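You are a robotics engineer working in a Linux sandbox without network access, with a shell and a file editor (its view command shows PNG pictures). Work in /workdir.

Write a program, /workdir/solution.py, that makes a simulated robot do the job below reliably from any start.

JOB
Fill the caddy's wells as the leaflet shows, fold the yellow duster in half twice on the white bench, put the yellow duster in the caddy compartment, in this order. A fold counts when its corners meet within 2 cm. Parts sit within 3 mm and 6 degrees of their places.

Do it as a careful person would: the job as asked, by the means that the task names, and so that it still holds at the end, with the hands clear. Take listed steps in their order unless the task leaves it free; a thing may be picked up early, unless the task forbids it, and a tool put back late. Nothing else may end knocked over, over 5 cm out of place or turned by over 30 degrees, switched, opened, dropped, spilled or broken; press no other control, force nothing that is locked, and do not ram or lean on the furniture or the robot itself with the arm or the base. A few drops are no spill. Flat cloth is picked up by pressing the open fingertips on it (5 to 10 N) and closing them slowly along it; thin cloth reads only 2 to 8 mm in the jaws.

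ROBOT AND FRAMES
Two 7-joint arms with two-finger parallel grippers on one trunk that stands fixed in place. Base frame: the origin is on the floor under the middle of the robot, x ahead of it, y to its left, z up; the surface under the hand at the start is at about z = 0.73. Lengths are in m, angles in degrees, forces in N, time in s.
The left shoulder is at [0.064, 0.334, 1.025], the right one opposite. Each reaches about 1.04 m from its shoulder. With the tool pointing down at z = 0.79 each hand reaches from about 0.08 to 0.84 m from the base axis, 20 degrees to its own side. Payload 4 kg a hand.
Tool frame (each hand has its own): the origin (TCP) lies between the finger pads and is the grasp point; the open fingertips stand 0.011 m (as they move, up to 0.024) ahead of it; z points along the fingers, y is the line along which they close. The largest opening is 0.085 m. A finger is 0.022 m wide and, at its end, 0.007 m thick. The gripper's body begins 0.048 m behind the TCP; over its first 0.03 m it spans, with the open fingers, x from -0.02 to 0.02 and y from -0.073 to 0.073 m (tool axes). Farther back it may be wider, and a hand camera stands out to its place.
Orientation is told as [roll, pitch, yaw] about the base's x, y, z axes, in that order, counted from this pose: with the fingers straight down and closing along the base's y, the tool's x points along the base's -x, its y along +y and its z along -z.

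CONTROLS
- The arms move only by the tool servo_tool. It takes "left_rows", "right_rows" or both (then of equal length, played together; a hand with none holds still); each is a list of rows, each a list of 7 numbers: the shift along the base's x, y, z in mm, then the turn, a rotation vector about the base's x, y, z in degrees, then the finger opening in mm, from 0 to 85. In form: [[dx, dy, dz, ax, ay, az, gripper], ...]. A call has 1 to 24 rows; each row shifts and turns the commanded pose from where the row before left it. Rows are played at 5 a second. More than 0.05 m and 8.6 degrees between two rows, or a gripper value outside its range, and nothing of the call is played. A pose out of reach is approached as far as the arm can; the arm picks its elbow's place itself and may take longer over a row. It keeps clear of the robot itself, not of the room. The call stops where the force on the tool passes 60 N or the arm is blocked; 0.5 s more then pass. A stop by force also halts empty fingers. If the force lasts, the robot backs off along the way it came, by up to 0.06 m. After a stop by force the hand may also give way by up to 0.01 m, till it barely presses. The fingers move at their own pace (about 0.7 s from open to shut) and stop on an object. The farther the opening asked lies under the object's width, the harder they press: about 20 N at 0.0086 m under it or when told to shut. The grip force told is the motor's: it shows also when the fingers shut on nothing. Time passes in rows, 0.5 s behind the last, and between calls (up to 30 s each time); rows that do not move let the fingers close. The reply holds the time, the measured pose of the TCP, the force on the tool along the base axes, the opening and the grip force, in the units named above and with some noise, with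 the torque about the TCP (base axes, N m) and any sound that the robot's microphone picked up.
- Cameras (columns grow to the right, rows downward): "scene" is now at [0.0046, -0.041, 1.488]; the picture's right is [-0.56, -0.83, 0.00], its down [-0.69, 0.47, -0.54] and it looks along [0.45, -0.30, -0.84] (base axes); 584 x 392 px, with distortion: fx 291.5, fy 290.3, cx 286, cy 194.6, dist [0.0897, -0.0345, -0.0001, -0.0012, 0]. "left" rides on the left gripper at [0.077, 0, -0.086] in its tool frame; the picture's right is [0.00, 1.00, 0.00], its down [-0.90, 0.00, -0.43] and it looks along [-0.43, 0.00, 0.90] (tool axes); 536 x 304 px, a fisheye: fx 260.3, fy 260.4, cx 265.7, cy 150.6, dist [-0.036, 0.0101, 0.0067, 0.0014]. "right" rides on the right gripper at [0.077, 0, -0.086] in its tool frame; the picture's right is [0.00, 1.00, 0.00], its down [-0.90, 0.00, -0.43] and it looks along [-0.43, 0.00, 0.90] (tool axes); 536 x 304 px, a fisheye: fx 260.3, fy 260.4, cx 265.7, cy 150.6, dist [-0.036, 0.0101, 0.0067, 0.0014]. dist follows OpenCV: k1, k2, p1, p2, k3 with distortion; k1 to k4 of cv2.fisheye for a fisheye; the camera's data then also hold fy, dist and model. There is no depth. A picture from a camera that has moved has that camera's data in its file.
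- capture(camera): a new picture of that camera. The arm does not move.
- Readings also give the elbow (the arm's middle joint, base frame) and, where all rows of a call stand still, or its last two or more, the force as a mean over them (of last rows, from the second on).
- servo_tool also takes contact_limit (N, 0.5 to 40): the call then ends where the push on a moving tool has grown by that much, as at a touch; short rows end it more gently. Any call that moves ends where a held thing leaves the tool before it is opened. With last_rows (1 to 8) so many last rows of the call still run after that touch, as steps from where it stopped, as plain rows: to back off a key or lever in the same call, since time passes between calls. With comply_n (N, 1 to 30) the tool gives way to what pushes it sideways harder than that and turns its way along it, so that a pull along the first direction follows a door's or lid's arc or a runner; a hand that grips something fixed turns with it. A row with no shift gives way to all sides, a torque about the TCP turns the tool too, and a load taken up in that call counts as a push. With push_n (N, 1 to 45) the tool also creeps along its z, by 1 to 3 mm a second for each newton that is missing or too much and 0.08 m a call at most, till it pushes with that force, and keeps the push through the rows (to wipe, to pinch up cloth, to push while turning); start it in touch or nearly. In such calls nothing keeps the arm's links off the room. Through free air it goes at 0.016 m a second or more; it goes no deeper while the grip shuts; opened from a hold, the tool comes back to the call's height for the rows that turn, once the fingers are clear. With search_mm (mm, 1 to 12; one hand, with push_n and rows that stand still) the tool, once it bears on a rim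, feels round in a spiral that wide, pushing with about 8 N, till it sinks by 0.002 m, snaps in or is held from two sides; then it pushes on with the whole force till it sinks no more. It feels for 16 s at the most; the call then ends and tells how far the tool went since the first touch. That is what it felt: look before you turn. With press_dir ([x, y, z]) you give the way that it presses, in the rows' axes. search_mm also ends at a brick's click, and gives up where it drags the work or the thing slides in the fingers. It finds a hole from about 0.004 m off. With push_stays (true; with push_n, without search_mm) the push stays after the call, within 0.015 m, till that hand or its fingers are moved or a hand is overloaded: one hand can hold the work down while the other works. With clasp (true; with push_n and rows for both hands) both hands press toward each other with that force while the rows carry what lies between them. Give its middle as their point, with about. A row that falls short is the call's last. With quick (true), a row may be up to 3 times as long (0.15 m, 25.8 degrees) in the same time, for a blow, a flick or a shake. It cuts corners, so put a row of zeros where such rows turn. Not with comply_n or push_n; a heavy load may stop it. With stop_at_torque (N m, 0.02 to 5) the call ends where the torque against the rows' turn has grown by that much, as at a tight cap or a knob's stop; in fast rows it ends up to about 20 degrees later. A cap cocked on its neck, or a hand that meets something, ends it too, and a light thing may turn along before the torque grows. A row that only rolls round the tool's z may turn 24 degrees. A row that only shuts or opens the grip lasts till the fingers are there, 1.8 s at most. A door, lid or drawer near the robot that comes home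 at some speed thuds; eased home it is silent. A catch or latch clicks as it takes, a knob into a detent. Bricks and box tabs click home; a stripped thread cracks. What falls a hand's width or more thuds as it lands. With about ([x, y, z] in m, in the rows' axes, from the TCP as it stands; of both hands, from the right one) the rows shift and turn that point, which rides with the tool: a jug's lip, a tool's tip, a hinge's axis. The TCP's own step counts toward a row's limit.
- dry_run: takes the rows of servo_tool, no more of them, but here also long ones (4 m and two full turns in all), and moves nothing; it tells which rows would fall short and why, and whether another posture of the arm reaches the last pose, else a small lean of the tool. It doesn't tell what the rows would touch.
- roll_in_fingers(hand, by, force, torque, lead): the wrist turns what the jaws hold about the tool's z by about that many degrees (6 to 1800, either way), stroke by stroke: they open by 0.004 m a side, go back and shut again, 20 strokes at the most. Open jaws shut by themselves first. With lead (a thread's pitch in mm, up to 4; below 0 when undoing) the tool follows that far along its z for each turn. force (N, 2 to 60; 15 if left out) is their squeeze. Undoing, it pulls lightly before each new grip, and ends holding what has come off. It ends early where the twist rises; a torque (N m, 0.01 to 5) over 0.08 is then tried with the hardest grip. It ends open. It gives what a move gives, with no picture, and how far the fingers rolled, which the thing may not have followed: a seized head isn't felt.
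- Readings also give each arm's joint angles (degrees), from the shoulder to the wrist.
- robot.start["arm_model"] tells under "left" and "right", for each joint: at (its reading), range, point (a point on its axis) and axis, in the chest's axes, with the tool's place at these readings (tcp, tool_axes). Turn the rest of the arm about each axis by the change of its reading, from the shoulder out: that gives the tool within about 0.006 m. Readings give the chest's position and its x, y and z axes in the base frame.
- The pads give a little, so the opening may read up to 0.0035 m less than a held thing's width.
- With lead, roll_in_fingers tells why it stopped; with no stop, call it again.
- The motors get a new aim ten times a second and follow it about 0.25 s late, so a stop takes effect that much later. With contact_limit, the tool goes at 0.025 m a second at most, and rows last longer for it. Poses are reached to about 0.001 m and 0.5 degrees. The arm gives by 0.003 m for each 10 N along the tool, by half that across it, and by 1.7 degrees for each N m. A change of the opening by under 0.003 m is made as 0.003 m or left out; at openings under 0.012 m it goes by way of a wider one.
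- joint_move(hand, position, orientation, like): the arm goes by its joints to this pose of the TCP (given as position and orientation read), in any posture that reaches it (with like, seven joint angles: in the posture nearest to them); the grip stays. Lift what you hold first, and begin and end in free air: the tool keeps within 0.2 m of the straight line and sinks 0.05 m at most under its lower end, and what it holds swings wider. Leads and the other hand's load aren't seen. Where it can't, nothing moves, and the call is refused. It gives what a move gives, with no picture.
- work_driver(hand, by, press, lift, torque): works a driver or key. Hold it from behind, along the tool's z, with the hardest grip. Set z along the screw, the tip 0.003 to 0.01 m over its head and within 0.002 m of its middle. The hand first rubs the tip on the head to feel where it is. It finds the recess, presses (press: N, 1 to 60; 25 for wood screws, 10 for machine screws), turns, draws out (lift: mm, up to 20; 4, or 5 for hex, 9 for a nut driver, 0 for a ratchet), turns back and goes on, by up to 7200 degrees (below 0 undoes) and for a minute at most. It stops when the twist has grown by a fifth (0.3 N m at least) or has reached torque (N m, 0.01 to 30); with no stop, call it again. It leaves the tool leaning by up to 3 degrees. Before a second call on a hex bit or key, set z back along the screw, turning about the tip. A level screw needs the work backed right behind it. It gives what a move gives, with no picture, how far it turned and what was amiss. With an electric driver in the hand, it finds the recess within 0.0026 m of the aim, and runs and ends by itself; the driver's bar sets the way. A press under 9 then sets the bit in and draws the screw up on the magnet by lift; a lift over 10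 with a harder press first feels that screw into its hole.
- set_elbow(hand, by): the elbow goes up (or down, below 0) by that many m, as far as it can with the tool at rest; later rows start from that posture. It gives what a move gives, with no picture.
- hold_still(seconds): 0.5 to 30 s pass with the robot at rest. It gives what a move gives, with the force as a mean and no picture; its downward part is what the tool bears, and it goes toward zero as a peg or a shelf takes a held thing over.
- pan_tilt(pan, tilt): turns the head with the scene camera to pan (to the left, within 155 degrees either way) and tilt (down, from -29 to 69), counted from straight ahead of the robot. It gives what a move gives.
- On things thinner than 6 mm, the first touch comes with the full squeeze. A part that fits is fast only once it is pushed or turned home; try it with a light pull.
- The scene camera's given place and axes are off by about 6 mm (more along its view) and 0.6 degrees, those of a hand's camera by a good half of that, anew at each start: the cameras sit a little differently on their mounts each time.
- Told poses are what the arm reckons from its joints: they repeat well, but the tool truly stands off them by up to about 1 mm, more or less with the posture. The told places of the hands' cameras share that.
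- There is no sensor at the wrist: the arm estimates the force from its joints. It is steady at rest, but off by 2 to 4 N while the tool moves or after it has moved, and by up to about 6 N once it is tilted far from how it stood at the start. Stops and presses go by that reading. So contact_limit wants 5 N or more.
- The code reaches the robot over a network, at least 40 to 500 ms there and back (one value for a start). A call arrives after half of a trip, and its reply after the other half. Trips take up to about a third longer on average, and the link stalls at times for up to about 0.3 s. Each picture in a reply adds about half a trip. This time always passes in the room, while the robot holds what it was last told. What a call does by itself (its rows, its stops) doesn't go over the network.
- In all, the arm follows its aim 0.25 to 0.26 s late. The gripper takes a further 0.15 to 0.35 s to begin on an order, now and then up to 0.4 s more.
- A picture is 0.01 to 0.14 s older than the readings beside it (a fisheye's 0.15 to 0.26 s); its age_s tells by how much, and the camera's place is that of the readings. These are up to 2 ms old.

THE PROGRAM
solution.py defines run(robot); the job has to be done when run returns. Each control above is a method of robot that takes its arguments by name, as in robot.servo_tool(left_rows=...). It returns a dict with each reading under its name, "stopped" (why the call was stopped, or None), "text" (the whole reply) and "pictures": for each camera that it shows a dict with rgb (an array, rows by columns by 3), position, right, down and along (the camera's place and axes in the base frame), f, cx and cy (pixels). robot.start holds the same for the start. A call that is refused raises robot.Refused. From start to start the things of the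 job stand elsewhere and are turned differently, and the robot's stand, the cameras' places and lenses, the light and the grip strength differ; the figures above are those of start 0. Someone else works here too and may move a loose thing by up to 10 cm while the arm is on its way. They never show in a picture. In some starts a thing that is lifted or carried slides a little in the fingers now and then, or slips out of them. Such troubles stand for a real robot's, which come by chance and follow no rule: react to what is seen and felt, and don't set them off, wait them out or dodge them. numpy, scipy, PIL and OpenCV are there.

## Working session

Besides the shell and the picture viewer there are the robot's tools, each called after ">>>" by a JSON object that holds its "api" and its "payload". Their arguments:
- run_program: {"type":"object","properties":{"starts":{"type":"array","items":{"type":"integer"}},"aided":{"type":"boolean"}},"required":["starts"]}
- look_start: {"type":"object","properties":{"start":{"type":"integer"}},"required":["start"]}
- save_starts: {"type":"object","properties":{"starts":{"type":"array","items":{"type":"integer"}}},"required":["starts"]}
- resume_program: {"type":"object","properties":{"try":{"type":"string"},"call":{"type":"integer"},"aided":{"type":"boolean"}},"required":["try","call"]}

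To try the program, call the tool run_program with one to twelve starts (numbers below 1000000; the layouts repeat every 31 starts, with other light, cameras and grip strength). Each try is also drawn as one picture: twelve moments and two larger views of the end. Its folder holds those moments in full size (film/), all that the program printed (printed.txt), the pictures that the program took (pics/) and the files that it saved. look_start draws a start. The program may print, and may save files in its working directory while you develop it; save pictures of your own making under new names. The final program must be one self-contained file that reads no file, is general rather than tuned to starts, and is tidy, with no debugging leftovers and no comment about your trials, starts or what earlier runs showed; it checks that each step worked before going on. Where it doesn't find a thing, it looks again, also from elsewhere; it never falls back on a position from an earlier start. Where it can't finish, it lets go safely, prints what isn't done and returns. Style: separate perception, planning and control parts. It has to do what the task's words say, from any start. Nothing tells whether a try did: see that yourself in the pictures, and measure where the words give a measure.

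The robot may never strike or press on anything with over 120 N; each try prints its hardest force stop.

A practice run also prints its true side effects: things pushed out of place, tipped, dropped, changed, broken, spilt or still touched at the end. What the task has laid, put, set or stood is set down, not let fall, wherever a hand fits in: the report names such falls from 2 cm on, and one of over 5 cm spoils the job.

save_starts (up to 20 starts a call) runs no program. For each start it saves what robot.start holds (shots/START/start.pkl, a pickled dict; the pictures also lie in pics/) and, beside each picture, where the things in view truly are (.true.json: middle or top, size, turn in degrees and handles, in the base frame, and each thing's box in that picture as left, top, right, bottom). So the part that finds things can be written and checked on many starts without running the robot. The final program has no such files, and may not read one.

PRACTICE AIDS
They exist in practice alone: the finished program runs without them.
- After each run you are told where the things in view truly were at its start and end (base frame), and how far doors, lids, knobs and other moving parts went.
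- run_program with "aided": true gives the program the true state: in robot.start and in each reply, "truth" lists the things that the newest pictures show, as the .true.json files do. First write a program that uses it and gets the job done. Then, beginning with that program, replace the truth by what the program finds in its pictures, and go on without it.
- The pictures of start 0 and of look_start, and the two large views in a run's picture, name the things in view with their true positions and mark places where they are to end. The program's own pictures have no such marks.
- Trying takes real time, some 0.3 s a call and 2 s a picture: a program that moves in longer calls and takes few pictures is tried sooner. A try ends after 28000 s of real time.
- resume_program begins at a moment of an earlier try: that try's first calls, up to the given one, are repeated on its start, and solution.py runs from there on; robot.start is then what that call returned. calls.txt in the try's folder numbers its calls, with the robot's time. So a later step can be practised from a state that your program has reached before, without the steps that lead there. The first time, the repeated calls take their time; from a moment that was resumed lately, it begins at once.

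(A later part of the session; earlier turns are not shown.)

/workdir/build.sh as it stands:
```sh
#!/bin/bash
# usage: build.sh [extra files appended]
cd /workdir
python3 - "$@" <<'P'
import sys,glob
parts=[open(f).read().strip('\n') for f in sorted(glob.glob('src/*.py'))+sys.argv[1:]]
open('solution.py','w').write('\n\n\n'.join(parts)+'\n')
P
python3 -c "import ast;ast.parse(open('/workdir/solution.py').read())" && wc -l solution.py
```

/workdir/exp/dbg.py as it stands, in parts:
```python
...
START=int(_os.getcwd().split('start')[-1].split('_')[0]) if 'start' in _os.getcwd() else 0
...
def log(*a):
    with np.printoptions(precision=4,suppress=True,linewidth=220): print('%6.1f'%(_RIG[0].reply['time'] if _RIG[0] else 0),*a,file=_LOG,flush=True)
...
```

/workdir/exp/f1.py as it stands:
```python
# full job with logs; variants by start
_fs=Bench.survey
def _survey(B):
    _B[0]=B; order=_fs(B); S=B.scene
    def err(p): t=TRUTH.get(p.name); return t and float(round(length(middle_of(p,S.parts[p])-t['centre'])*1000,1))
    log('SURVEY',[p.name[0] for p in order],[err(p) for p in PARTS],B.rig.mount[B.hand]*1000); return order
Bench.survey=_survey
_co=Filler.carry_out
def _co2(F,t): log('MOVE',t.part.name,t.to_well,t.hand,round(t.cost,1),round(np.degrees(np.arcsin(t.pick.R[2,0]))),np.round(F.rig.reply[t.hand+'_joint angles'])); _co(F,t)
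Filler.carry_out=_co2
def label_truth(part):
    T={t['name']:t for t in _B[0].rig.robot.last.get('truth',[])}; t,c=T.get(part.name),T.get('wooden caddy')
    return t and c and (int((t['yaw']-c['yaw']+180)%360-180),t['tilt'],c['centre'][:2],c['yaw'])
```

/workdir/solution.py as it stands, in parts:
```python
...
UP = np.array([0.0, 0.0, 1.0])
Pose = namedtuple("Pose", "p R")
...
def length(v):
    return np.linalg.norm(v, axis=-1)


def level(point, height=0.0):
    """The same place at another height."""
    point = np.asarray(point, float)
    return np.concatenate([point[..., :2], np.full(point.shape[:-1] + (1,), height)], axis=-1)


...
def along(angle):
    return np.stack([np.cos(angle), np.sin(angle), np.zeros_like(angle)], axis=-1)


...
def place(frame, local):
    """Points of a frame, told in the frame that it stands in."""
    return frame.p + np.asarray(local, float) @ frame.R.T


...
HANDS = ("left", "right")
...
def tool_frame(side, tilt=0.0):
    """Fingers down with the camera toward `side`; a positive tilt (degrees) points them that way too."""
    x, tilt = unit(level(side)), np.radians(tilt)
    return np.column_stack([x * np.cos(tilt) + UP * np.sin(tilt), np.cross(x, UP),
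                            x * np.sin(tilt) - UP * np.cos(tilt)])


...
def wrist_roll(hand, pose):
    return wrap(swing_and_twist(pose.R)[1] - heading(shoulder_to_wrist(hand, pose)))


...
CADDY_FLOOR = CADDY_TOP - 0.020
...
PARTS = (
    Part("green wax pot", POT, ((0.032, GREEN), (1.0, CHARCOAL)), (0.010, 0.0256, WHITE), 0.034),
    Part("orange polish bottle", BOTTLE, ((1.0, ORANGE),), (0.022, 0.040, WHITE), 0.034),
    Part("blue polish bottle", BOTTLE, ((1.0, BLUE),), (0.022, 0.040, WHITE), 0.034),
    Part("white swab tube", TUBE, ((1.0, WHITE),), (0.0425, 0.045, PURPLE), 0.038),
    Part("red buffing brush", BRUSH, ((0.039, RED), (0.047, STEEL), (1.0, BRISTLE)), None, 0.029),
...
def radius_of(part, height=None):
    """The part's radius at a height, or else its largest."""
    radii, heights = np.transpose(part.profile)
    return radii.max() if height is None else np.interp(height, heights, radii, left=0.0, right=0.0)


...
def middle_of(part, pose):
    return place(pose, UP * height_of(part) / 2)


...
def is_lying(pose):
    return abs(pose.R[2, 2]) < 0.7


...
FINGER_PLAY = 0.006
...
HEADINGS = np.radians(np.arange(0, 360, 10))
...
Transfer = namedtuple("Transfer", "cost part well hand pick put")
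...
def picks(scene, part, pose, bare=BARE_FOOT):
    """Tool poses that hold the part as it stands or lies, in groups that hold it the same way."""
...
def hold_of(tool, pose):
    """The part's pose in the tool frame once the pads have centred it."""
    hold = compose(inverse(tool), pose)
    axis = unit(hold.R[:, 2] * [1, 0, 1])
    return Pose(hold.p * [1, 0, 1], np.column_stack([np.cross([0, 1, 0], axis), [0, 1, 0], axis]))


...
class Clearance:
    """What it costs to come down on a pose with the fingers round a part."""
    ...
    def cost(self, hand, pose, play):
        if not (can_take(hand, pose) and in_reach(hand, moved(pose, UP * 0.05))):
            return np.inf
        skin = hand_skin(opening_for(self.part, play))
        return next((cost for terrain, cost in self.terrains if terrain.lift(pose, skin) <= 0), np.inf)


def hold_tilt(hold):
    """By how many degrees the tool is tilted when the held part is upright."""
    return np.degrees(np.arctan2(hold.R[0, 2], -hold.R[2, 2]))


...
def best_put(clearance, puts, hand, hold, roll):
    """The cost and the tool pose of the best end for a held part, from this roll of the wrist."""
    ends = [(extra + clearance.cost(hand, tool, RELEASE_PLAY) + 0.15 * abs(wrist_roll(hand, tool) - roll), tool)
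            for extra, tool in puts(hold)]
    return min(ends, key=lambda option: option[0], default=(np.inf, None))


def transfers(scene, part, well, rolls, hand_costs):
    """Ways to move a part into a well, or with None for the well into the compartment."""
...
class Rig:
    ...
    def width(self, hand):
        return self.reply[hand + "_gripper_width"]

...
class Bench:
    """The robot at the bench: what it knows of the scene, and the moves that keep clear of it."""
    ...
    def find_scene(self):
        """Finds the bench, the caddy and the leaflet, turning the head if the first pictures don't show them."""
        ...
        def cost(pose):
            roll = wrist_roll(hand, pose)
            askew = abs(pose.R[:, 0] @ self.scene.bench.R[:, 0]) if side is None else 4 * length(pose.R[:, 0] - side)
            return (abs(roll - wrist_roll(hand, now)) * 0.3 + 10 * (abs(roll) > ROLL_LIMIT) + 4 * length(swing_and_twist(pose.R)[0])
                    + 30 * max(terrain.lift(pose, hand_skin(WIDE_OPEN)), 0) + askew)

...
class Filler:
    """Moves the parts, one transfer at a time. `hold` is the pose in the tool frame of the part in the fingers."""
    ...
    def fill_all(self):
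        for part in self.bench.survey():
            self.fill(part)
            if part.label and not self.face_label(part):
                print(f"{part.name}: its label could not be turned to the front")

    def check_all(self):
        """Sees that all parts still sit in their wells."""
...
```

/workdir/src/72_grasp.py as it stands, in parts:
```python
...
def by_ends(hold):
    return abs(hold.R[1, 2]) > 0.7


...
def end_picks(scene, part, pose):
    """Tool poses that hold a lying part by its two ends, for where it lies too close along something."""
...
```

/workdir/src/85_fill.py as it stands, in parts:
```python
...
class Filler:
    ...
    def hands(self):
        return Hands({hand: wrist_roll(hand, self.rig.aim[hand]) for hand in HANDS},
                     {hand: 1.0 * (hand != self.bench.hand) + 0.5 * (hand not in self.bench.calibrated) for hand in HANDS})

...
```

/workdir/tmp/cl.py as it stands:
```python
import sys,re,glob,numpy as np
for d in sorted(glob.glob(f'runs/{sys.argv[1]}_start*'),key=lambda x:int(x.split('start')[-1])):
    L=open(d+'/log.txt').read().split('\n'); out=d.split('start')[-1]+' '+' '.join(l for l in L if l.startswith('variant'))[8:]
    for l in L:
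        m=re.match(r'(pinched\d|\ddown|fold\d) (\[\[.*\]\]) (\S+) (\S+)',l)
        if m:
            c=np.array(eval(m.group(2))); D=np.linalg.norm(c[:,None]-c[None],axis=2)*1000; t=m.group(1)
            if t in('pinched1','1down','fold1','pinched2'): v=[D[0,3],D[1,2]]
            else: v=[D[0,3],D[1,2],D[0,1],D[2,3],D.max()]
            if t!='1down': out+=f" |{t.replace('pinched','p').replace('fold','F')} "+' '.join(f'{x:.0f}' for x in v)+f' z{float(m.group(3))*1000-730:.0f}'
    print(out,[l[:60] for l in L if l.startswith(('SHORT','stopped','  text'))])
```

```bash
cd /workdir && cat src/57_duster.py src/75_cloth.py
```

```text
# --------------------------------------------------------------------------------------
# Perception: the duster
# --------------------------------------------------------------------------------------

DIAGONALS = rectangle((-1.0, 1.0), (-1.0, 1.0))
# The duster at one stage of folding: its depth and width, and the height of its top.
Stage = namedtuple("Stage", "depth width top")
FLAT = Stage(DUSTER_SIDE, DUSTER_SIDE, BENCH_TOP + 0.001)
HALVED = Stage(DUSTER_SIDE, 0.124, BENCH_TOP + 0.002)
QUARTERED = Stage(0.124, 0.124, BENCH_TOP + 0.004)
STOWED = QUARTERED._replace(top=CADDY_FLOOR + 0.004)
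# corners: near right, far right, far left, near left; shown: which of them were in plain view, not inferred;
# area: which cells of the bench's grid are yellow (1), are not (0) or were not seen (nan).
Sheet = namedtuple("Sheet", "corners shown area")


def yellowness(view):
    return np.clip(likeness(view.colour, YELLOW, 0.9) * 3 - 0.25, 0, 1)


def past_duster(view):
    """The same picture, not valid where the duster shows."""
    yellow = cv2.morphologyEx((yellowness(view) > 0.5).astype(np.uint8), cv2.MORPH_OPEN, np.ones((5, 5), np.uint8))
    return view.masked(cv2.morphologyEx(yellow, cv2.MORPH_CLOSE, np.ones((15, 15), np.uint8)))


def bench_grid(scene):
    return Grid(scene.bench, (-0.34, 0.2), (-0.4, 0.4), 0.00125)


def yellow_area(views, scene, stage):
    """The largest yellow patch, seen from above."""
    hiding = scene.bodies() + [caddy_box(scene.caddy)] * (stage is not STOWED)
    yellow = bench_grid(scene).paint([view.without(hiding) for view in views], map(yellowness, views), stage.top, np.nan)
    patches = cv2.morphologyEx((yellow > 0.5).astype(np.uint8), cv2.MORPH_OPEN, np.ones((2, 2), np.uint8), anchor=(0, 0))
    groups, _ = ndimage.label(cv2.dilate(patches, np.ones((21, 21), np.uint8)))
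    largest = np.argmax(np.bincount((groups * patches).ravel(), minlength=2)[1:]) + 1
    return np.where(np.isnan(yellow), np.nan, ndimage.binary_fill_holes((groups == largest) & (yellow > 0.5)))


def corner_of(grid, area, direction, among=True):
    """The yellow that lies farthest in a direction, and whether all around it was seen."""
    reach = np.where((area == 1) & among, grid.points @ unit(direction), -np.inf)
    corner = grid.points[reach >= reach.max() - 0.0012].mean(axis=0) + 0.003 * unit(direction)
    return level(corner, BENCH_TOP), not np.isnan(area[length(grid.points - corner) < 0.008]).any()


def find_duster(views, scene, stage):
    """The duster as these views show it; None if they show next to nothing of it."""
    grid, area = bench_grid(scene), yellow_area(views, scene, stage)
    if np.nansum(area) * grid.cell ** 2 < 0.003:
        return None
    _, _, angle = cv2.minAreaRect(grid.local[area == 1][:, :2].astype(np.float32))
    axes = grid.frame.R @ turn(UP * wrap(4 * np.radians(angle)) / 4)
    corners, shown = map(np.array, zip(*(corner_of(grid, area, axes @ diagonal) for diagonal in DIAGONALS)))
    if shown.sum() >= 2:
        model = DIAGONALS * [stage.depth / 2, stage.width / 2, 0.0]
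        model, middle = model - model[shown].mean(axis=0), corners[shown].mean(axis=0)
        yaw = np.arctan2(np.cross(model, corners - middle)[shown, 2].sum(), np.sum((model * (corners - middle))[shown]))
        corners[~shown] = place(upright(*middle, yaw), model)[~shown]
    return Sheet(corners, shown, area)


def frame_of(corners):
    """The frame in the middle of four corners."""
    ahead, left = DIAGONALS.T[:2] @ corners
    return upright(*corners.mean(axis=0), heading(ahead + np.cross(left, UP)))


def lies_as_before(scene, sheet, before):
    """Whether the duster is where it was, in all of the bench's top that was seen both times."""
    on_top = bench_grid(scene).local[..., 0] > 0.015 - BENCH_DEPTH / 2
    differ, common = (cv2.erode((cells & on_top).astype(np.uint8), np.ones((4, 4), np.uint8)).sum()
                      for cells in (abs(sheet.area - before.area) == 1, sheet.area + before.area == 2))
    return differ < 0.02 * common


def size_errors(sheet, stage):
    """By how much the right, far, left and near sides are longer than they should be."""
    return length(sheet.corners - np.roll(sheet.corners, -1, axis=0)) - [stage.depth, stage.width] * 2


def yellow_reach(view, starts, direction, most):
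    """How far the yellow reaches from these points on the bench along a direction; nan if the view doesn't show it."""
    steps = np.arange(0, most, 0.0005)
    yellow, shown = view.sample(yellowness(view), starts[:, None] + steps[:, None] * direction)
    last = np.argmax(np.cumsum((yellow - 0.5) * shown, axis=1), axis=1)
    clear = [steps[k] for k, row in zip(last, shown) if 4 <= k < len(steps) - 5 and row[k - 4:k + 5].all()]
    return np.median(clear) if len(clear) > 1 else np.nan


def flanks(view, anchor, inward):
    """How far the duster reaches to either side of a pinch on its middle line."""
    starts = anchor + np.outer(np.linspace(-0.008, 0.012, 7), inward)
    return np.array([0.06 + yellow_reach(view, starts + 0.06 * side, side, 0.09) for side in np.outer([1, -1], np.cross(inward, UP))])
# --------------------------------------------------------------------------------------
# Planning: handling the duster
# --------------------------------------------------------------------------------------

# Two fingertips on the cloth or the bench, `width` apart along `across`, with the anchor between them.
Pinch = namedtuple("Pinch", "anchor across R width")
RIDGE_INSET, RIDGE_WIDTH, RIDGE_TILT = 0.016, 0.036, 9
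DRAG_WIDTH = 0.07
LOWEST_FINGER = BENCH_TOP + 0.004
SWING_PIVOT, SWING = np.array([-0.0625, 0.151, 0.0]), np.radians(101)

# Jaws that take the duster by its faces where it stands out over the bench's edge. It leaves them at `point` toward
# `forward`, dipping by `dip` degrees. The camera is to the left (`side` 1) or the right (-1), and the wrist
# `askew` degrees to the right.
Grip = namedtuple("Grip", "point forward dip side askew")
GRIP_DIP, GRIP_GAP, GRIP_ASKEW, SAFE_BEND = 18, 0.004, (0, 12, 22), 6
FACES_WIDTH, FACES_TOUCH = 0.05, UP * fingertip(0.0)
RIDGE_END = -0.175
OVERHANG = {HALVED: 0.022, QUARTERED: 0.018}
MAX_PULL = 0.08
ASIDE = 0.03


def pinch_pose(pinch, opening=None, lift=0.0):
    """The tool's pose while the fingers are this far apart."""
    edge = -FINGER_HALF_WIDTH * np.sign(pinch.R[2, 0]) * (abs(pinch.R[2, 0]) > 0.03)
    touch = [edge, 0.0, fingertip(pinch.width if opening is None else opening)]
    return Pose(pinch.anchor + UP * lift - pinch.R @ touch, pinch.R)


def tilt_of(pinch):
    return np.degrees(np.arcsin(pinch.R[2, 0]))


def low_terrain(scene):
    """The terrain for work with the fingertips on the bench."""
    return Terrain(scene, 0.008, -0.004)


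def ridge_pinches(terrain, frame):
    """By hand, the pinch at its end of the flat duster's middle line; None if one can't be made."""
    pinches = {}
    for hand, side in zip(HANDS, (1, -1)):
        anchor = place(frame, [0.0, side * (DUSTER_SIDE / 2 - RIDGE_INSET), 0.001])
        options = (Pinch(anchor, frame.R[:, 0], tool_frame(-frame.R[:, 1], tilt), RIDGE_WIDTH) for tilt in range(RIDGE_TILT, 40))
        pinches[hand] = next((pinch for pinch in options if can_take(hand, pinch_pose(pinch))), None)
        if pinches[hand] is None or terrain.lift(pinch_pose(pinches[hand]), hand_skin(RIDGE_WIDTH)) > 0:
            return None
    return pinches


def spot_cost(scene, terrain, frame):
    """How ill a place suits the first fold."""
    rim = place(frame, polygon(rectangle(*np.outer([1, 1], [-0.5, 0.5])) * DUSTER_SIDE, 8)[0])
    x, y, _ = local_to(scene.bench, rim).T
    if x.min() < -BENCH_DEPTH / 2 - 0.003 or y.min() < -BENCH_WIDTH / 2 or scene.ground(rim, 0.004).max() > BENCH_TOP:
        return np.inf
    pinches = ridge_pinches(terrain, frame)
    return sum(map(tilt_of, pinches.values())) if pinches else np.inf


def folding_spot(scene, frame):
    """Where the flat duster, turned as it is, is best pinched by both hands."""
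    terrain = low_terrain(scene)
    points = place(scene.bench, lattice(np.arange(-0.17, -0.09, 0.01), np.arange(-0.23, -0.07, 0.01), 0.0).reshape(-1, 3))
    costs = np.array([spot_cost(scene, terrain, Pose(point, frame.R)) for point in points]).reshape(8, -1)
    costs = np.minimum(ndimage.maximum_filter(costs, 3), costs + 8).ravel() + 20 * length(points - frame.p)
    return Pose(points[np.argmin(costs)], frame.R) if np.isfinite(costs.min()) else None


def sliding(pose, frames):
    """The tool's poses, from this one on, while the duster under its fingertips goes through these frames."""
    return [compose(frame, compose(inverse(frames[0]), pose)) for frame in frames]


def drag_pinch(terrain, hand, frames, lead, tilts=range(0, 45, 3)):
    """The open fingertips on the duster, side by side and `lead` ahead of its middle, to slide it through frames; or None."""
    start, way = frames[0], unit(frames[-1].p - frames[0].p)
    anchor, angles = level(start.p + lead * way, BENCH_TOP + 0.001), heading(start.R[:, 0]) + HEADINGS
    options = [(tilt + 25 * abs(np.cross(along(angle), way)[2]) + 10 * (sign < 0), angle, sign * tilt)
               for angle in angles for tilt in tilts for sign in (1, -1)]
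    for _, angle, tilt in sorted(options):
        pinch = Pinch(anchor, along(angle + np.pi / 2), tool_frame(along(angle), tilt), DRAG_WIDTH)
        poses = sliding(pinch_pose(pinch), frames)
        if all(in_reach(hand, pose) for pose in poses) and is_free(terrain, hand, poses, DRAG_WIDTH):
            return pinch
    return None


def half_turn(terrain, hand, frame, goal):
    """The fingertips on the folded duster's middle, and the frames that turn it round and take it on to a point; or None."""
    for side, by in itertools.product((1, -1), (-np.pi, np.pi)):
        pinch = Pinch(level(frame.p, BENCH_TOP + 0.001), frame.R[:, 1], tool_frame(side * frame.R[:, 0]), DRAG_WIDTH)
        by += wrap(heading(terrain.grid.frame.R[:, 0]) - heading(frame.R[:, 0]))
        frames = [Pose(frame.p, turn(UP * angle) @ frame.R) for angle in np.linspace(0, by, 13)]
        frames.append(Pose(goal, frames[-1].R))
        poses = sliding(pinch_pose(pinch), frames)
        if all(in_reach(hand, pose) for pose in poses) and is_free(terrain, hand, poses, DRAG_WIDTH):
            return pinch, frames
    return None


def leaning(R, direction, degrees):
    """The tool's axes with the wrist swung toward a direction."""
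    return turn(np.cross(UP, direction) * np.radians(degrees)) @ R


def lowest(pose, opening):
    """How high the hand's lowest point is."""
    return place(pose, hand_skin(opening))[:, 2].min()


def carrying(touches, stations, step=0.012, floor=LOWEST_FINGER):
    """Rows that take the pinched cloth through stations. By hand: where the cloth is in the tool frame, and
    for each station where it is to be, with the tool's axes."""
    ways = {hand: [] for hand in touches}
    for k in range(1, len(next(iter(stations.values())))):
        legs = {hand: (way[k - 1], way[k].p - way[k - 1].p, turn_vector(way[k].R @ way[k - 1].R.T)) for hand, way in stations.items()}
        count = int(max(max(length(shift) / step, length(by) / 0.07) for _, shift, by in legs.values())) + 1
        for hand, (start, shift, by) in legs.items():
            for share in np.arange(1, count + 1) / count:
                pose = leaned_into_reach(hand, start.p + shift * share, turn(by * share) @ start.R, touches[hand])
                ways[hand].append(moved(pose, UP * max(floor - lowest(pose, 0.003), 0.0)))
    return ways


def past_plate(scene):
    """The leftmost place along the bench's near edge at which a level hand is well clear of the robot's plate."""
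    plate = local_to(scene.bench, rectangle(*ROBOT_PLATE, BENCH_TOP))
    return plate[plate[:, 0] > -BENCH_DEPTH / 2 - 0.1, 1].min(initial=0.1) - 0.055


def strip_middle(scene, y):
    """How far to the left the middle of the halved duster is laid: near y, with room to swing it round."""
    spots = lattice(np.arange(-0.28, -0.04, 0.01), np.arange(-0.2, 0.1, 0.005), 0.0)
    taken = spots[scene.ground(place(scene.bench, spots)) > BENCH_TOP]
    return max(min(y, -0.15, taken[:, 1].min(initial=0.1) - 0.185, past_plate(scene) - 0.062), -0.235)


def ridge_ways(scene, held):
    """Ways for both hands to lift the duster by its middle line, so that its halves hang together, and to lay it down.

    The first ones draw it onto the bench over the near edge, with the hands leaning more and more away from the robot.
    """
    ahead, left = scene.bench.R.T[:2]
    middle, across = (held["left"].p + held["right"].p) / 2, held["left"].p - held["right"].p
    square = turn(UP * wrap(heading(left) - heading(across)))
    y = strip_middle(scene, local_to(scene.bench, middle)[1])
    over_edge = ((-0.335, 0.10), (-0.335, 0.05), (-0.27, 0.04), (RIDGE_END - 0.033, 0.015), (RIDGE_END, 0.006))
    on_top = ((-0.27, 0.13), (-0.19, 0.085), (-0.07, 0.006))
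    for stops, leans in ((over_edge, (0, 0)), (over_edge, (15, 0)), (over_edge, (25, 0)), (over_edge, (25, 15)),
                         (over_edge, (35, 25)), (on_top, (15, 15)), (on_top, (30, 15))):
        stations = {}
        for hand, side, lean in zip(HANDS, (1, -1), leans):
            out = side * (length(across) / 2 + 0.002)
            stations[hand] = [held[hand], moved(held[hand], UP * stops[0][1])] + [
                Pose(place(scene.bench, [x, y + out, z + 0.001]), leaning(square @ held[hand].R, ahead, lean)) for x, z in stops]
        wrists = [pose.p - WRIST_BACK * pose.R[:, 2] for pose in stations["left"][2:]]
        if length(level(wrists - SHOULDER["right"])).min() > 0.21:
            yield stations


def swing_way(scene, held):
    """Stations for the hand that keeps the right end of the crease. It draws that end round to the back, about the
    point where the strip turns by itself."""
    pivot = held.p + scene.bench.R @ SWING_PIVOT
    return [Pose(pivot + R @ (held.p - pivot), R @ held.R) for R in turn(np.outer(np.linspace(0, SWING, 11), UP))]


def by_faces(grip, ahead=0.0, up=0.0, dip=None):
    """A station for a grip, that far ahead and up from its point."""
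    R = leaning(tool_frame(grip.side * np.cross(UP, grip.forward)), -grip.forward, 90 - (grip.dip if dip is None else dip))
    return Pose(grip.point + ahead * grip.forward + up * UP, R @ turn([0.0, np.radians(grip.askew) * grip.side, 0.0]))


def tool_at(station):
    """The tool's pose while the jaws hold the duster by its faces at a station."""
    return Pose(station.p - station.R @ FACES_TOUCH, station.R)


def fits_at_edge(scene, pose):
    """Whether the open hand, low in front of the bench, is clear of the robot's plate and the table beside the bench."""
    points = place(pose, hand_skin(FACES_WIDTH))
    beside = local_to(scene.bench, points)[:, 1] < 0.01 - BENCH_WIDTH / 2
    over_plate = within(upright(0, 0, 0, 0), ROBOT_PLATE, points, 0.015)
    return bool(np.all(points[:, 2] > np.where(over_plate, ROBOT_PLATE_TOP + 0.025, np.where(beside, BENCH_TOP + 0.012, 0.0))))


def near_side(sheet, stage):
    """The frame at the point by which the duster is taken: the middle of the strip's end, or near the packet's corners."""
    R = frame_of(sheet.corners).R
    return Pose(sheet.corners[1:3].mean(axis=0) + R @ [-stage.depth, ASIDE * (stage is QUARTERED), 0.0], R)


def way_to_edge(scene, point, stage):
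    """The shift that brings this point of the duster out over the bench's edge, where it can be taken."""
    x, y, _ = local_to(scene.bench, point)
    leftmost = min(past_plate(scene), lifting_place(scene)) if stage is QUARTERED else past_plate(scene)
    return scene.bench.R @ [-BENCH_DEPTH / 2 - OVERHANG[stage] - x, min(leftmost - y, 0.0), 0.0]


def edge_grips(scene, frame):
    """The grips at the bench's edge that fit this point of the duster's near side."""
    forward = frame.R[:, 0]
    back = (local_to(scene.bench, frame.p)[0] + BENCH_DEPTH / 2 + GRIP_GAP) / (forward @ scene.bench.R[:, 0])
    grips = (Grip(level(frame.p - back * forward, BENCH_TOP + 0.002), forward, dip, side, askew)
             for side, dip, askew in itertools.product((-1, 1), (GRIP_DIP, GRIP_DIP + 10), GRIP_ASKEW))
    return [grip for grip in grips if fits_at_edge(scene, tool_at(by_faces(grip)))]


def way_in(grip):
    """Stations from over the bench's edge down in front of it, and on to the grip."""
    return [by_faces(grip, 0.015, 0.15, 90), by_faces(grip, -0.043, 0.06, 52), by_faces(grip, -0.055), by_faces(grip)]


def over_way(grip, far_end, pull, dip):
    """Stations that pull the strip nearer and take its near end up and over onto its far end, like a page of a book.

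    The end falls a little forward from the fingers; a pulled strip lags and runs a little to the right.
    """
    span = 2 * (far_end - grip.point) @ grip.forward - DUSTER_SIDE - 0.0055 + 0.055 * pull
    drift = 0.07 * pull * np.cross(grip.forward, UP)
    arch = ((0.03, 0.3, 0.12), (0.2, 0.78, 0.42), (0.5, 1, 0.72), (0.75, 0.72, 0.92), (0.92, 0.3, 1), (1, 0, 1))
    return [by_faces(grip)] + [
        moved(by_faces(grip, span * share - pull, 0.44 * span * rise + 0.004 * share, grip.dip + (180 - dip - grip.dip) * turned), drift * share)
        for share, rise, turned in arch]


def folding_way(terrain, hand, grip, far_end):
    """The way over that ends with the fingers as flat as the arm can hold them; or None."""
    options = sorted((max(dip, 60) + 0.01 * dip + 100 * pull, pull, dip) for pull in (0.0, MAX_PULL / 2, MAX_PULL) for dip in range(43, 110, 4))
    for _, pull, dip in options:
        way = over_way(grip, far_end, pull, dip)
        if all(in_reach(hand, tool_at(station)) for station in way[-3:]):
            if is_free(terrain, hand, carrying({hand: FACES_TOUCH}, {hand: way[2:]})[hand]):
                return way
    return None


def way_up(grip):
    """Stations that raise the folded duster till it hangs."""
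    return [by_faces(grip, *stop) for stop in ((), (0.0, 0.025, grip.dip + 8), (0.012, 0.06, 52), (0.045, 0.1, 75), (0.08, 0.14, 90))]


def least_bend(stations):
    """How near the right wrist comes to being straight along a way with the duster held by its faces."""
    return min(wrist_bend("right", pose) for pose in carrying({"right": FACES_TOUCH}, {"right": stations}, 0.03, 0.0)["right"])


def best_first(options):
    """Pairs of a grip and its way on, from such pairs with their costs. A wrist that gets straight swerves or flips over."""
    costs = [cost + 12 * rank + 6 * np.clip(SAFE_BEND - least_bend(way), 0, 20) for rank, (cost, _, way) in enumerate(options)]
    return [options[k][1:] for k in np.argsort(costs)]


def lifting_place(scene):
    """The leftmost place along the bench's near edge from which the duster is raised with the wrist well bent."""
    for y in np.arange(0.05, -0.2, -0.01):
        point = place(scene.bench, [-BENCH_DEPTH / 2 - GRIP_GAP, y, 0.0])
        if least_bend(way_up(Grip(point, scene.bench.R[:, 0], GRIP_DIP, -1, GRIP_ASKEW[1]))) > SAFE_BEND:
            break
    return y


def stowing_ways(scene, hand, grip, start):
    """Ways from start to hang the duster into the compartment and lay it down there, the gentlest first.

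    Each comes with its cost and with the direction in which the duster then lies from the fingers.
    """
    terrain, high, options = Terrain(scene, 0.005, 0.001), CADDY_FLOOR + 0.19, []
    for quarter, off, dip, twist in itertools.product(range(4), {0, grip.askew}, (46, 52, 60, 72), (-1, 0, 1)):
        forward, lengthwise = along(heading(scene.caddy.R[:, 0]) + np.radians(90 * quarter - off)), quarter % 2
        middle = place(scene.caddy, rectangle(*COMPARTMENT).mean(axis=0) - [0.006 * lengthwise, 0.0, 0.0])
        there = grip._replace(point=level(middle, CADDY_FLOOR) + ASIDE * np.cross(UP, forward), forward=forward)
        stops = ((0.067, 1.0, 0.122, 1.0), (0.04, 1.0, 0.098, 0.65), (-0.009, 0.6, 0.06, 0.25), (-0.041, 0.2, 0.027, 0.05), (-0.048, 0.0, 0.006, 0.0))
        down = [by_faces(there, ahead + (0.035 * drag - 0.005) * lengthwise, up, dip + (90 - dip) * steep) for ahead, drag, up, steep in stops]
        by = wrap(heading(down[0].R[:, 1]) - heading(start.R[:, 1])) + 2 * np.pi * twist
        across = [Pose(level(start.p + (down[0].p - start.p) * share, high), turn(UP * by * share) @ start.R) for share in np.linspace(0, 1, 5)]
        if abs(by) < 4:
            options.append((dip + off + 2 * abs(by) - 10 * lengthwise, [start] + across + down, forward))
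    for cost, way, forward in sorted(options, key=lambda option: option[0]):
        poses = carrying({hand: FACES_TOUCH}, {hand: way}, 0.025, CADDY_FLOOR + 0.004)[hand]
        if length(turn_vector(poses[-1].R @ way[-1].R.T)) < 0.15 and is_free(terrain, hand, poses):
            yield cost, way, forward


def is_free(terrain, hand, way, opening=0.008):
    """Whether the hand can pass through these poses without meeting something or overturning its wrist."""
    rolls = [wrist_roll(hand, pose) for pose in way]
    return (max(map(abs, rolls)) < ROLL_LIMIT and abs(np.diff(rolls)).max() < 1
            and all(terrain.lift(pose, hand_skin(opening)) <= 0 for pose in way[::-2]))
```

```bash
cd /workdir && cat src/87_fold.py
```

```text
# --------------------------------------------------------------------------------------
# Control: folding and stowing the duster
# --------------------------------------------------------------------------------------

GIVE = 0.0003
ONE_LAYER = 0.0012


class Folder:
    """Folds the duster and stows it. `touch` tells, by hand, where the pinched cloth is in the tool frame."""

    def __init__(self, bench):
        self.bench, self.rig, self.scene = bench, bench.rig, bench.scene
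        self.ahead, self.left = self.scene.bench.R.T[:2]
        self.sheet, self.glimpse, self.touch = None, None, {}

    def middle(self):
        return frame_of(self.sheet.corners)

    def find(self, stage, near):
        """Finds the duster's corners from over a point; the more often it has to look elsewhere, the fewer will do."""
        self.bench.use("right")
        views, aside = [], [0 * UP, 0 * UP, -self.left, self.ahead, -self.ahead, self.left]
        for way, enough in zip(aside, (4, 3, 2, 2, 2, 1)):
            views.append(self.bench.look_over(near + 0.08 * way, BENCH_TOP, (-0.035, 0.0, 0.1 + 0.6 * stage.width)))
            self.sheet = find_duster(views, self.scene, stage)
            log('FIND', len(views), self.sheet and (self.sheet.shown * 1, MM(self.sheet.corners), (size_errors(self.sheet, stage) * 1000).round()))
            if self.sheet is not None:
                if self.sheet.shown.sum() >= enough:
                    return
                near = (self.sheet.corners.sum(axis=0) + self.sheet.corners[~self.sheet.shown].sum(axis=0)) / (8 - self.sheet.shown.sum())
        raise Setback("the duster was not found")

    def glance(self, stage, hands):
        """Looks from where these hands are whether the duster has been moved, and if so finds it anew."""
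        sheet = find_duster([self.rig.look(hand) for hand in hands], self.scene, stage)
        log('GLANCE', sheet and (sheet.shown * 1, MM(sheet.corners), lies_as_before(self.scene, sheet, self.sheet)))
        if sheet is not None and sheet.shown.all():
            self.sheet = sheet
        elif not any(lies_as_before(self.scene, sheet, before) for before in (self.sheet, self.glimpse) if sheet and before):
            self.find(stage, frame_of((sheet or self.sheet).corners).p)
        self.glimpse = sheet

    def hover(self, pinches, lift):
        for hand, pinch in pinches.items():
            pose = pinch_pose(pinch, lift=lift)
            self.bench.travel(hand, leaned_into_reach(hand, pose.p, pose.R), pinch.width)

    def is_over(self, pinches):
        return all(length(level(self.rig.aim[hand].p - pinch_pose(pinch).p)) < 0.02
                   and length(turn_vector(self.rig.aim[hand].R @ pinch_pose(pinch).R.T)) < 0.3 for hand, pinch in pinches.items())

    def set_on(self, pinches, force):
        """Sets the open fingertips on the cloth with this force, and tells how high each hand is then aimed."""
        rig = self.rig
        rig.move({hand: pinch_pose(pinch, lift=0.03) for hand, pinch in pinches.items()})
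        rig.move({hand: pinch_pose(pinch, lift=0.004) for hand, pinch in pinches.items()}, 0.012)
        rig.settle(*pinches)
        rig.move({hand: pinch_pose(pinch, lift=0.003) for hand, pinch in pinches.items()})
        rig.press(list(pinches), force, rows=6)
        lifts = {hand: rig.pose[hand].p[2] - pinch_pose(pinch).p[2] - GIVE * force for hand, pinch in pinches.items()}
        log('PRESS', [(round(lifts[hand] * 1000, 1), round(tilt_of(pinch)), rig.force(hand)[2]) for hand, pinch in pinches.items()])
        rig.aim.update({hand: pinch_pose(pinch, lift=lifts[hand]) for hand, pinch in pinches.items()})
        return lifts

    def pinch(self, pinches, force):
        """Closes the fingers slowly along the cloth, easing off for the last of it, and tells the poses of what they hold."""
        rig, last = self.rig, 0.012
        lifts = self.set_on(pinches, force)
        width = max(pinch.width for pinch in pinches.values())
        openings = np.linspace(width, last, round((width - last) / 0.007) + 1)
        for wider, opening in zip(openings, openings[1:]):
            poses = {hand: pinch_pose(pinch, opening, lifts[hand]) for hand, pinch in pinches.items()}
            rig.play({hand: [(pose, wider), (pose, opening)] for hand, pose in poses.items()})
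        log('GATHERED', [rig.force(hand) for hand in pinches])
        eased = {hand: moved(poses[hand], UP * (GIVE * force + 0.001)) for hand in pinches}
        if rig.play({hand: [(pose, last), (pose, 0.0), (pose, 0.0)] for hand, pose in eased.items()}):
            rig.play({hand: [(pose, 0.0)] * 2 for hand, pose in eased.items()})
        for _ in range(5):
            before = [rig.width(hand) for hand in pinches]
            rig.wait(1.0)
            if np.allclose(before, [rig.width(hand) for hand in pinches], atol=0.0003):
                break
        log('FIRM', [rig.width(hand) * 1000 for hand in pinches])
        self.touch = {hand: local_to(rig.aim[hand], pinch.anchor) for hand, pinch in pinches.items()}
        return self.held()

    def held(self):
        return {hand: Pose(place(self.rig.aim[hand], touch), self.rig.aim[hand].R) for hand, touch in self.touch.items()}

    def holds(self):
        return all(self.rig.width(hand) > ONE_LAYER for hand in self.touch)

    def carry(self, stations, step=0.012, floor=LOWEST_FINGER):
        stopped = self.rig.follow(carrying(self.touch, stations, step, floor))
        if stopped or not self.holds():
            raise Setback(f"the duster was not carried through: {stopped or 'it left the fingers'}")

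    def release(self, hand, opening, away):
        """Opens the fingers a little and slides them out of the cloth."""
        rig = self.rig
        del self.touch[hand]
        rise = max(lowest(rig.aim[hand], 0.003) - lowest(rig.aim[hand], opening), 0.0)
        rig.play({hand: [(moved(rig.aim[hand], UP * rise), opening)] * 3})
        rig.shift([hand], away, 0.008)
        rig.move({hand: leaned_into_reach(hand, rig.aim[hand].p + UP * 0.06, rig.aim[hand].R)}, 0.02)

    def unpinch(self, pinches):
        """Spreads out again what the fingers have gathered."""
        rig, self.touch = self.rig, {}
        rig.move({hand: pinch_pose(pinch, 0.0, -0.002) for hand, pinch in pinches.items()})
        rig.play({hand: [(pinch_pose(pinch, opening, -0.002), opening) for opening in np.linspace(0.008, pinch.width + 0.012, 12)]
                  for hand, pinch in pinches.items()})
        rig.shift(list(pinches), UP * 0.04)

    def slide(self, stage, pinch, frames):
        """Slides the duster through frames under two fingertips, unless it turns out to have been moved meanwhile."""
        rig, hand = self.rig, "right"
        self.bench.use(hand)
        self.hover({hand: pinch}, 0.12)
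        self.glance(stage, [hand])
        if length(self.middle().p - frames[0].p) > 0.01 or not self.is_over({hand: pinch}):
            return False
        self.set_on({hand: pinch}, 6)
        stopped = rig.follow({hand: in_rows(sliding(rig.aim[hand], frames), 0.008)})
        rig.shift([hand], UP * 0.03, 0.01)
        if stopped:
            raise Setback(f"the duster could not be slid along: {stopped}")
        self.find(stage, frames[-1].p)
        rel('twisted' if len(frames) > 5 else 'dragged')
        return True

    def draw(self, stage, by):
        frames = [moved(self.middle(), share * by) for share in (0.0, 0.5, 1.0)]
        pinch = drag_pinch(low_terrain(self.scene), "right", frames, 0.0 if stage is QUARTERED else 0.07)
        if pinch is None:
            raise Setback("the duster is out of reach")
        self.slide(stage, pinch, frames)

    def draw_into_place(self):
        """Slides the flat duster to where both hands can take it well."""
        scene = self.scene
        for attempt in range(5):
            frame = self.middle()
            spot = folding_spot(scene, frame)
            if spot is None:
                raise Setback("there is no room to fold the duster")
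            terrain = low_terrain(scene)
            log('SPOT', MM(frame.p), MM(spot.p), spot_cost(scene, terrain, frame), spot_cost(scene, terrain, spot))
            if spot_cost(scene, terrain, frame) < spot_cost(scene, terrain, spot) + 2 + 2 * attempt:
                return
            self.draw(FLAT, spot.p - frame.p)

    def take_ridge(self):
        """Pinches the middle line of the flat duster at both ends, and tells the poses of what the fingers hold."""
        rig, scene = self.rig, self.scene
        for attempt in range(6):
            self.draw_into_place()
            before = self.middle()
            pinches = ridge_pinches(low_terrain(scene), before)
            if pinches is None:
                continue
            self.hover(dict(reversed(pinches.items())), 0.11)
            self.glance(FLAT, HANDS)
            rel('flat')
            pinches = ridge_pinches(low_terrain(scene), self.middle())
            if pinches is None or not self.is_over(pinches):
                continue
            held = self.pinch(pinches, 6)
            sides = np.array([flanks(rig.look(hand), pinch.anchor, unit(level(self.middle().p - pinch.anchor))) for hand, pinch in pinches.items()])
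            log('FLANKS', sides.ravel() * 1000)
            rel('pinched', pinches)
            if self.holds() and not np.any(abs(np.diff(sides)) > 0.009 + 0.001 * attempt):
                return held
            self.unpinch(pinches)
        raise Setback("the duster's middle could not be pinched up")

    def fold_once(self):
        rig, scene = self.rig, self.scene
        self.bench.use("left")
        self.find(FLAT, place(scene.bench, [-0.09, -0.15, 0.0]))
        self.take_ridge()
        self.carry({hand: [pose, moved(pose, UP * 0.02)] for hand, pose in self.held().items()}, 0.004)
        for n, stations in enumerate(ridge_ways(scene, self.held())):
            if rig.would_reach(carrying(self.touch, stations)):
                break
        else:
            raise Setback("there is no way to lay the duster down")
        log('WAY', n)
        self.carry(stations)
        self.release("left", 0.022, self.ahead * 0.02 + UP * 0.004)
        self.bench.park("left")
        rel('fold1')
        way = swing_way(scene, self.held()["right"])
        self.carry({"right": way}, 0.008)
        self.release("right", 0.022, self.left * 0.015 + UP * 0.004)
        self.find(HALVED, way[-1].p - 0.11 * self.ahead - 0.046 * self.left)
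        rel('swung')
        self.check_size(HALVED)

    def check_size(self, stage):
        log('SIZE', (size_errors(self.sheet, stage) * 1000).round())
        errors = size_errors(self.sheet, stage)
        if errors.max() > 0.035 or errors.min() < -0.05:
            raise Setback("the duster's corners don't meet")

    def draw_to_edge(self, stage):
        """Sees to it that the duster's near side stands out over the bench's edge, and tells the grips that fit it."""
        for attempt in range(6):
            frame = near_side(self.sheet, stage)
            by, grips = way_to_edge(self.scene, frame.p, stage), edge_grips(self.scene, frame)
            log('TO EDGE', by @ self.scene.bench.R * 1000)
            if abs(by @ self.ahead) < 0.004 + 0.001 * attempt and grips:
                return grips
            self.draw(stage, by)
        raise Setback("the duster could not be brought to the bench's edge")

    def turn_round(self, hand):
        """Turns the folded duster round, so that its open ends come to the bench's edge."""
        terrain = low_terrain(self.scene)
        for _ in range(5):
            frame = self.middle()
            by = way_to_edge(self.scene, frame.p - QUARTERED.depth / 2 * self.ahead + ASIDE * self.left, QUARTERED)
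            plan = half_turn(terrain, hand, frame, frame.p + by) or half_turn(terrain, hand, frame, frame.p)
            if plan is None:
                self.draw(QUARTERED, (place(self.scene.bench, [-0.22, -0.2, 0.0]) - frame.p) / 2)
            elif self.slide(QUARTERED, *plan):
                return
        raise Setback("the folded duster could not be turned round")

    def take_by_faces(self, hand, stage, plan):
        """Takes the duster by its near side, and tells the grip and the way on from it.

        plan pairs the grips that fit with their ways on, the best first.
        """
        rig, touch = self.rig, {hand: FACES_TOUCH}
        for _ in range(4):
            for grip, way in plan(self.draw_to_edge(stage)):
                down = way_in(grip)
                self.bench.travel(hand, leaned_into_reach(hand, down[0].p + UP * 0.06, down[0].R, FACES_TOUCH), FACES_WIDTH)
                rig.rearrange(hand)
                if rig.would_reach(carrying(touch, {hand: down + way}, floor=0.0)):
                    break
            else:
                raise Setback("there is no way to take the duster at the bench's edge")
            before = self.middle().p
            self.glance(stage, [hand])
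            if length(self.middle().p - before) > 0.008 or length(rig.aim[hand].p - down[0].p) > 0.1:
                continue
            log('FACES', MM(grip.point), grip[2:], grip.forward @ self.scene.bench.R, round(least_bend(way)), MM(way[-1].p), round(np.degrees(np.arcsin(-way[-1].R[2, 2]))))
            stopped = rig.follow(carrying(touch, {hand: down[:3]}, 0.03, 0.0))
            rig.settle(hand)
            log('LOW', stopped, np.round(rig.reply['right_joint angles']), rig.force(hand))
            rel('low')
            stopped = stopped or rig.follow(carrying(touch, {hand: down[2:]}, 0.01, 0.0))
            if not stopped:
                for opening in (0.03, 0.014, 0.0, 0.0):
                    rig.grip([hand], opening, 1)
                rel('clamped')
                log('CLAMP', rig.width(hand) * 1000, rig.force(hand))
                if rig.width(hand) > ONE_LAYER:
                    self.touch = touch
                    return grip, way
            rig.grip([hand], FACES_WIDTH)
            rig.follow(carrying(touch, {hand: [Pose(place(rig.aim[hand], FACES_TOUCH), rig.aim[hand].R)] + down[2::-1]}, 0.02, 0.0))
            self.find(stage, before)
        raise Setback("the duster could not be taken at the bench's edge")

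    def fold_again(self):
        hand, terrain = "right", low_terrain(self.scene)

        def plan(grips):
            far_end = self.sheet.corners[1:3].mean(axis=0)
            return best_first([(0, grip, way) for grip in grips if (way := folding_way(terrain, hand, grip, far_end))])

        grip, way = self.take_by_faces(hand, HALVED, plan)
        self.carry({hand: way[:2]}, 0.008, 0.0)
        self.carry({hand: way[1:5]}, floor=0.0)
        self.carry({hand: way[4:]}, 0.008, BENCH_TOP + 0.0055)
        rel('laid2'); log('JOINTS', np.round(self.rig.reply['right_joint angles']), self.rig.reply['right_elbow'], MM(way[-1].p))
        self.release(hand, 0.022, grip.forward * 0.035 + UP * 0.015)
        self.find(QUARTERED, way[-1].p - 0.045 * grip.forward)
        rel('fold2')
        self.check_size(QUARTERED)

    def stow(self):
        rig, scene, hand = self.rig, self.scene, "right"

        def plan(grips):
            return best_first([(onward[0], grip, way_up(grip)) for grip in grips
                               if (onward := next(stowing_ways(scene, hand, grip, way_up(grip)[-1]), None))])

        self.turn_round(hand)
        grip, up = self.take_by_faces(hand, QUARTERED, plan)
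        self.carry({hand: up}, floor=0.0)
        log('LIFTED', rig.width(hand) * 1000)
        rel('hang3')
        for _ in range(3):
            way, away = self.way_into_caddy(hand, grip)
            self.carry({hand: way[:6]}, 0.02, 0.0)
            astray = self.bench.follow_caddy(past_duster(rig.look(hand)))
            log('CADDY', astray * 1000)
            if astray < 0.006:
                break
        else:
            raise Setback("the caddy does not stay in its place")
        self.carry({hand: way[5:]}, 0.008, CADDY_FLOOR + 0.003)
        rel('laid'); log('JOINTS', np.round(self.rig.reply['right_joint angles']), self.rig.reply['right_elbow'])
        self.release(hand, 0.016, away)
        self.find(STOWED, place(scene.caddy, rectangle(*COMPARTMENT).mean(axis=0)))
        rel('end')
        if not within(scene.caddy, COMPARTMENT, self.sheet.corners, 0.012).all():
            raise Setback("the duster does not lie inside the compartment")
        self.check_size(STOWED)

    def way_into_caddy(self, hand, grip):
        """The gentlest way into the compartment that the arm can follow, and the shift that frees the fingers after it."""
        for _ in range(2):
            for cost, way, forward in stowing_ways(self.scene, hand, grip, self.held()[hand]):
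                away = -forward * 0.03 + UP * 0.015
                if self.rig.would_reach(carrying(self.touch, {hand: way + [moved(way[-1], away), moved(way[-1], away + UP * 0.06)]}, floor=0.0)):
                    log('STOW', round(cost), forward @ self.scene.bench.R, np.degrees(np.arcsin(-way[-1].R[2, 2])))
                    return way, away
            self.bench.unwind(hand)
        raise Setback("there is no way to lay the duster in the compartment")

    def let_go(self):
        """Lays down on the bench what the hands still hold, and opens them."""
        held = self.held()
        if not held:
            return
        middle = np.mean([pose.p for pose in held.values()], axis=0)
        x, y, _ = local_to(self.scene.bench, middle)
        spot = place(self.scene.bench, [np.clip(x, -0.2, -0.1), np.clip(y, -0.23, -0.13), 0.01])
        over = level(spot, max(middle[2], BENCH_TOP + 0.02 + 1.5 * min(length(level(spot - middle)), 0.12)))
        stations = {hand: [moved(pose, point - middle) for point in (middle, level(middle, over[2]), over, spot)] for hand, pose in held.items()}
        self.rig.follow(carrying(self.touch, stations), contact_limit=15)
        for hand in held:
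            self.release(hand, 0.03, UP * 0.02)
```

```bash
cd /workdir
cat > exp/g1.py <<'E'
_nt=next_transfers; _ST={}
def next_transfers(scene,part,hands):
    pose=scene.parts[part]; C=Clearance(scene,part); force=START>=500 and (is_lying(pose) or part is PARTS[(0,4)[START%2]])
    if force and not is_lying(pose) and _ST.get(part,0)==0 and length(pose.p-place(scene.caddy,[-.025,0,0]))>0.04:
        spot=level(place(scene.caddy,[-.025,0,0]),CADDY_FLOOR); out=[]
        def target(hold):
            t=hold_tilt(hold)
            for a in HEADINGS[::2]:
                R=tool_frame(along(a),t-np.sign(t)*90); yield 0,Pose(spot+UP*radius_of(part)-R@middle_of(part,hold),R)
        for g in list(picks(scene,part,pose))[-2:]:
            for h in HANDS:
                hold=hold_of(g[0],pose); c,pick=min(((C.cost(h,t,hold,FINGER_PLAY)+hands.cost(h,t),t) for t in g),key=lambda o:o[0]); e,put=best_put(C,target,h,hold,wrist_roll(h,pick))
                if np.isfinite(c+e): out.append(Transfer(c+e,part,False,h,pick,put))
        if out: log('FORCE LAY'); return sorted(out,key=lambda t:t.cost)
    if force and is_lying(pose) and _ST.get(part,0)==0:
        out=transfers(C,list(end_picks(scene,part,pose)),False,hands)
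        if out: log('FORCE ENDS'); return sorted(out,key=lambda t:t.cost)
    return _nt(scene,part,hands)
_sd=Filler.set_down
def _sd2(F,put):
    if by_ends(F.hold): _ST[F.part]=1; log('ENDS width',F.rig.width(F.hand),F.span)
    _sd(F,put)
Filler.set_down=_sd2
def run2(robot):
    B=Bench(robot); B.find_scene(); F=Filler(B); F.face_label=lambda p:True; F.fill_all(); F.check_all(); print('Filled')
E
./build.sh exp/dbg.py exp/cl.py exp/f1.py exp/g1.py; python3 -m pyflakes solution.py 2>&1 | head; python3 -c "print([(s,s%31) for s in (502,512,516,522,505,507,509,510)])"
```

```text
2815 solution.py
python3.13: No module named pyflakes
[(502, 6), (512, 16), (516, 20), (522, 26), (505, 9), (507, 11), (509, 13), (510, 14)]
```

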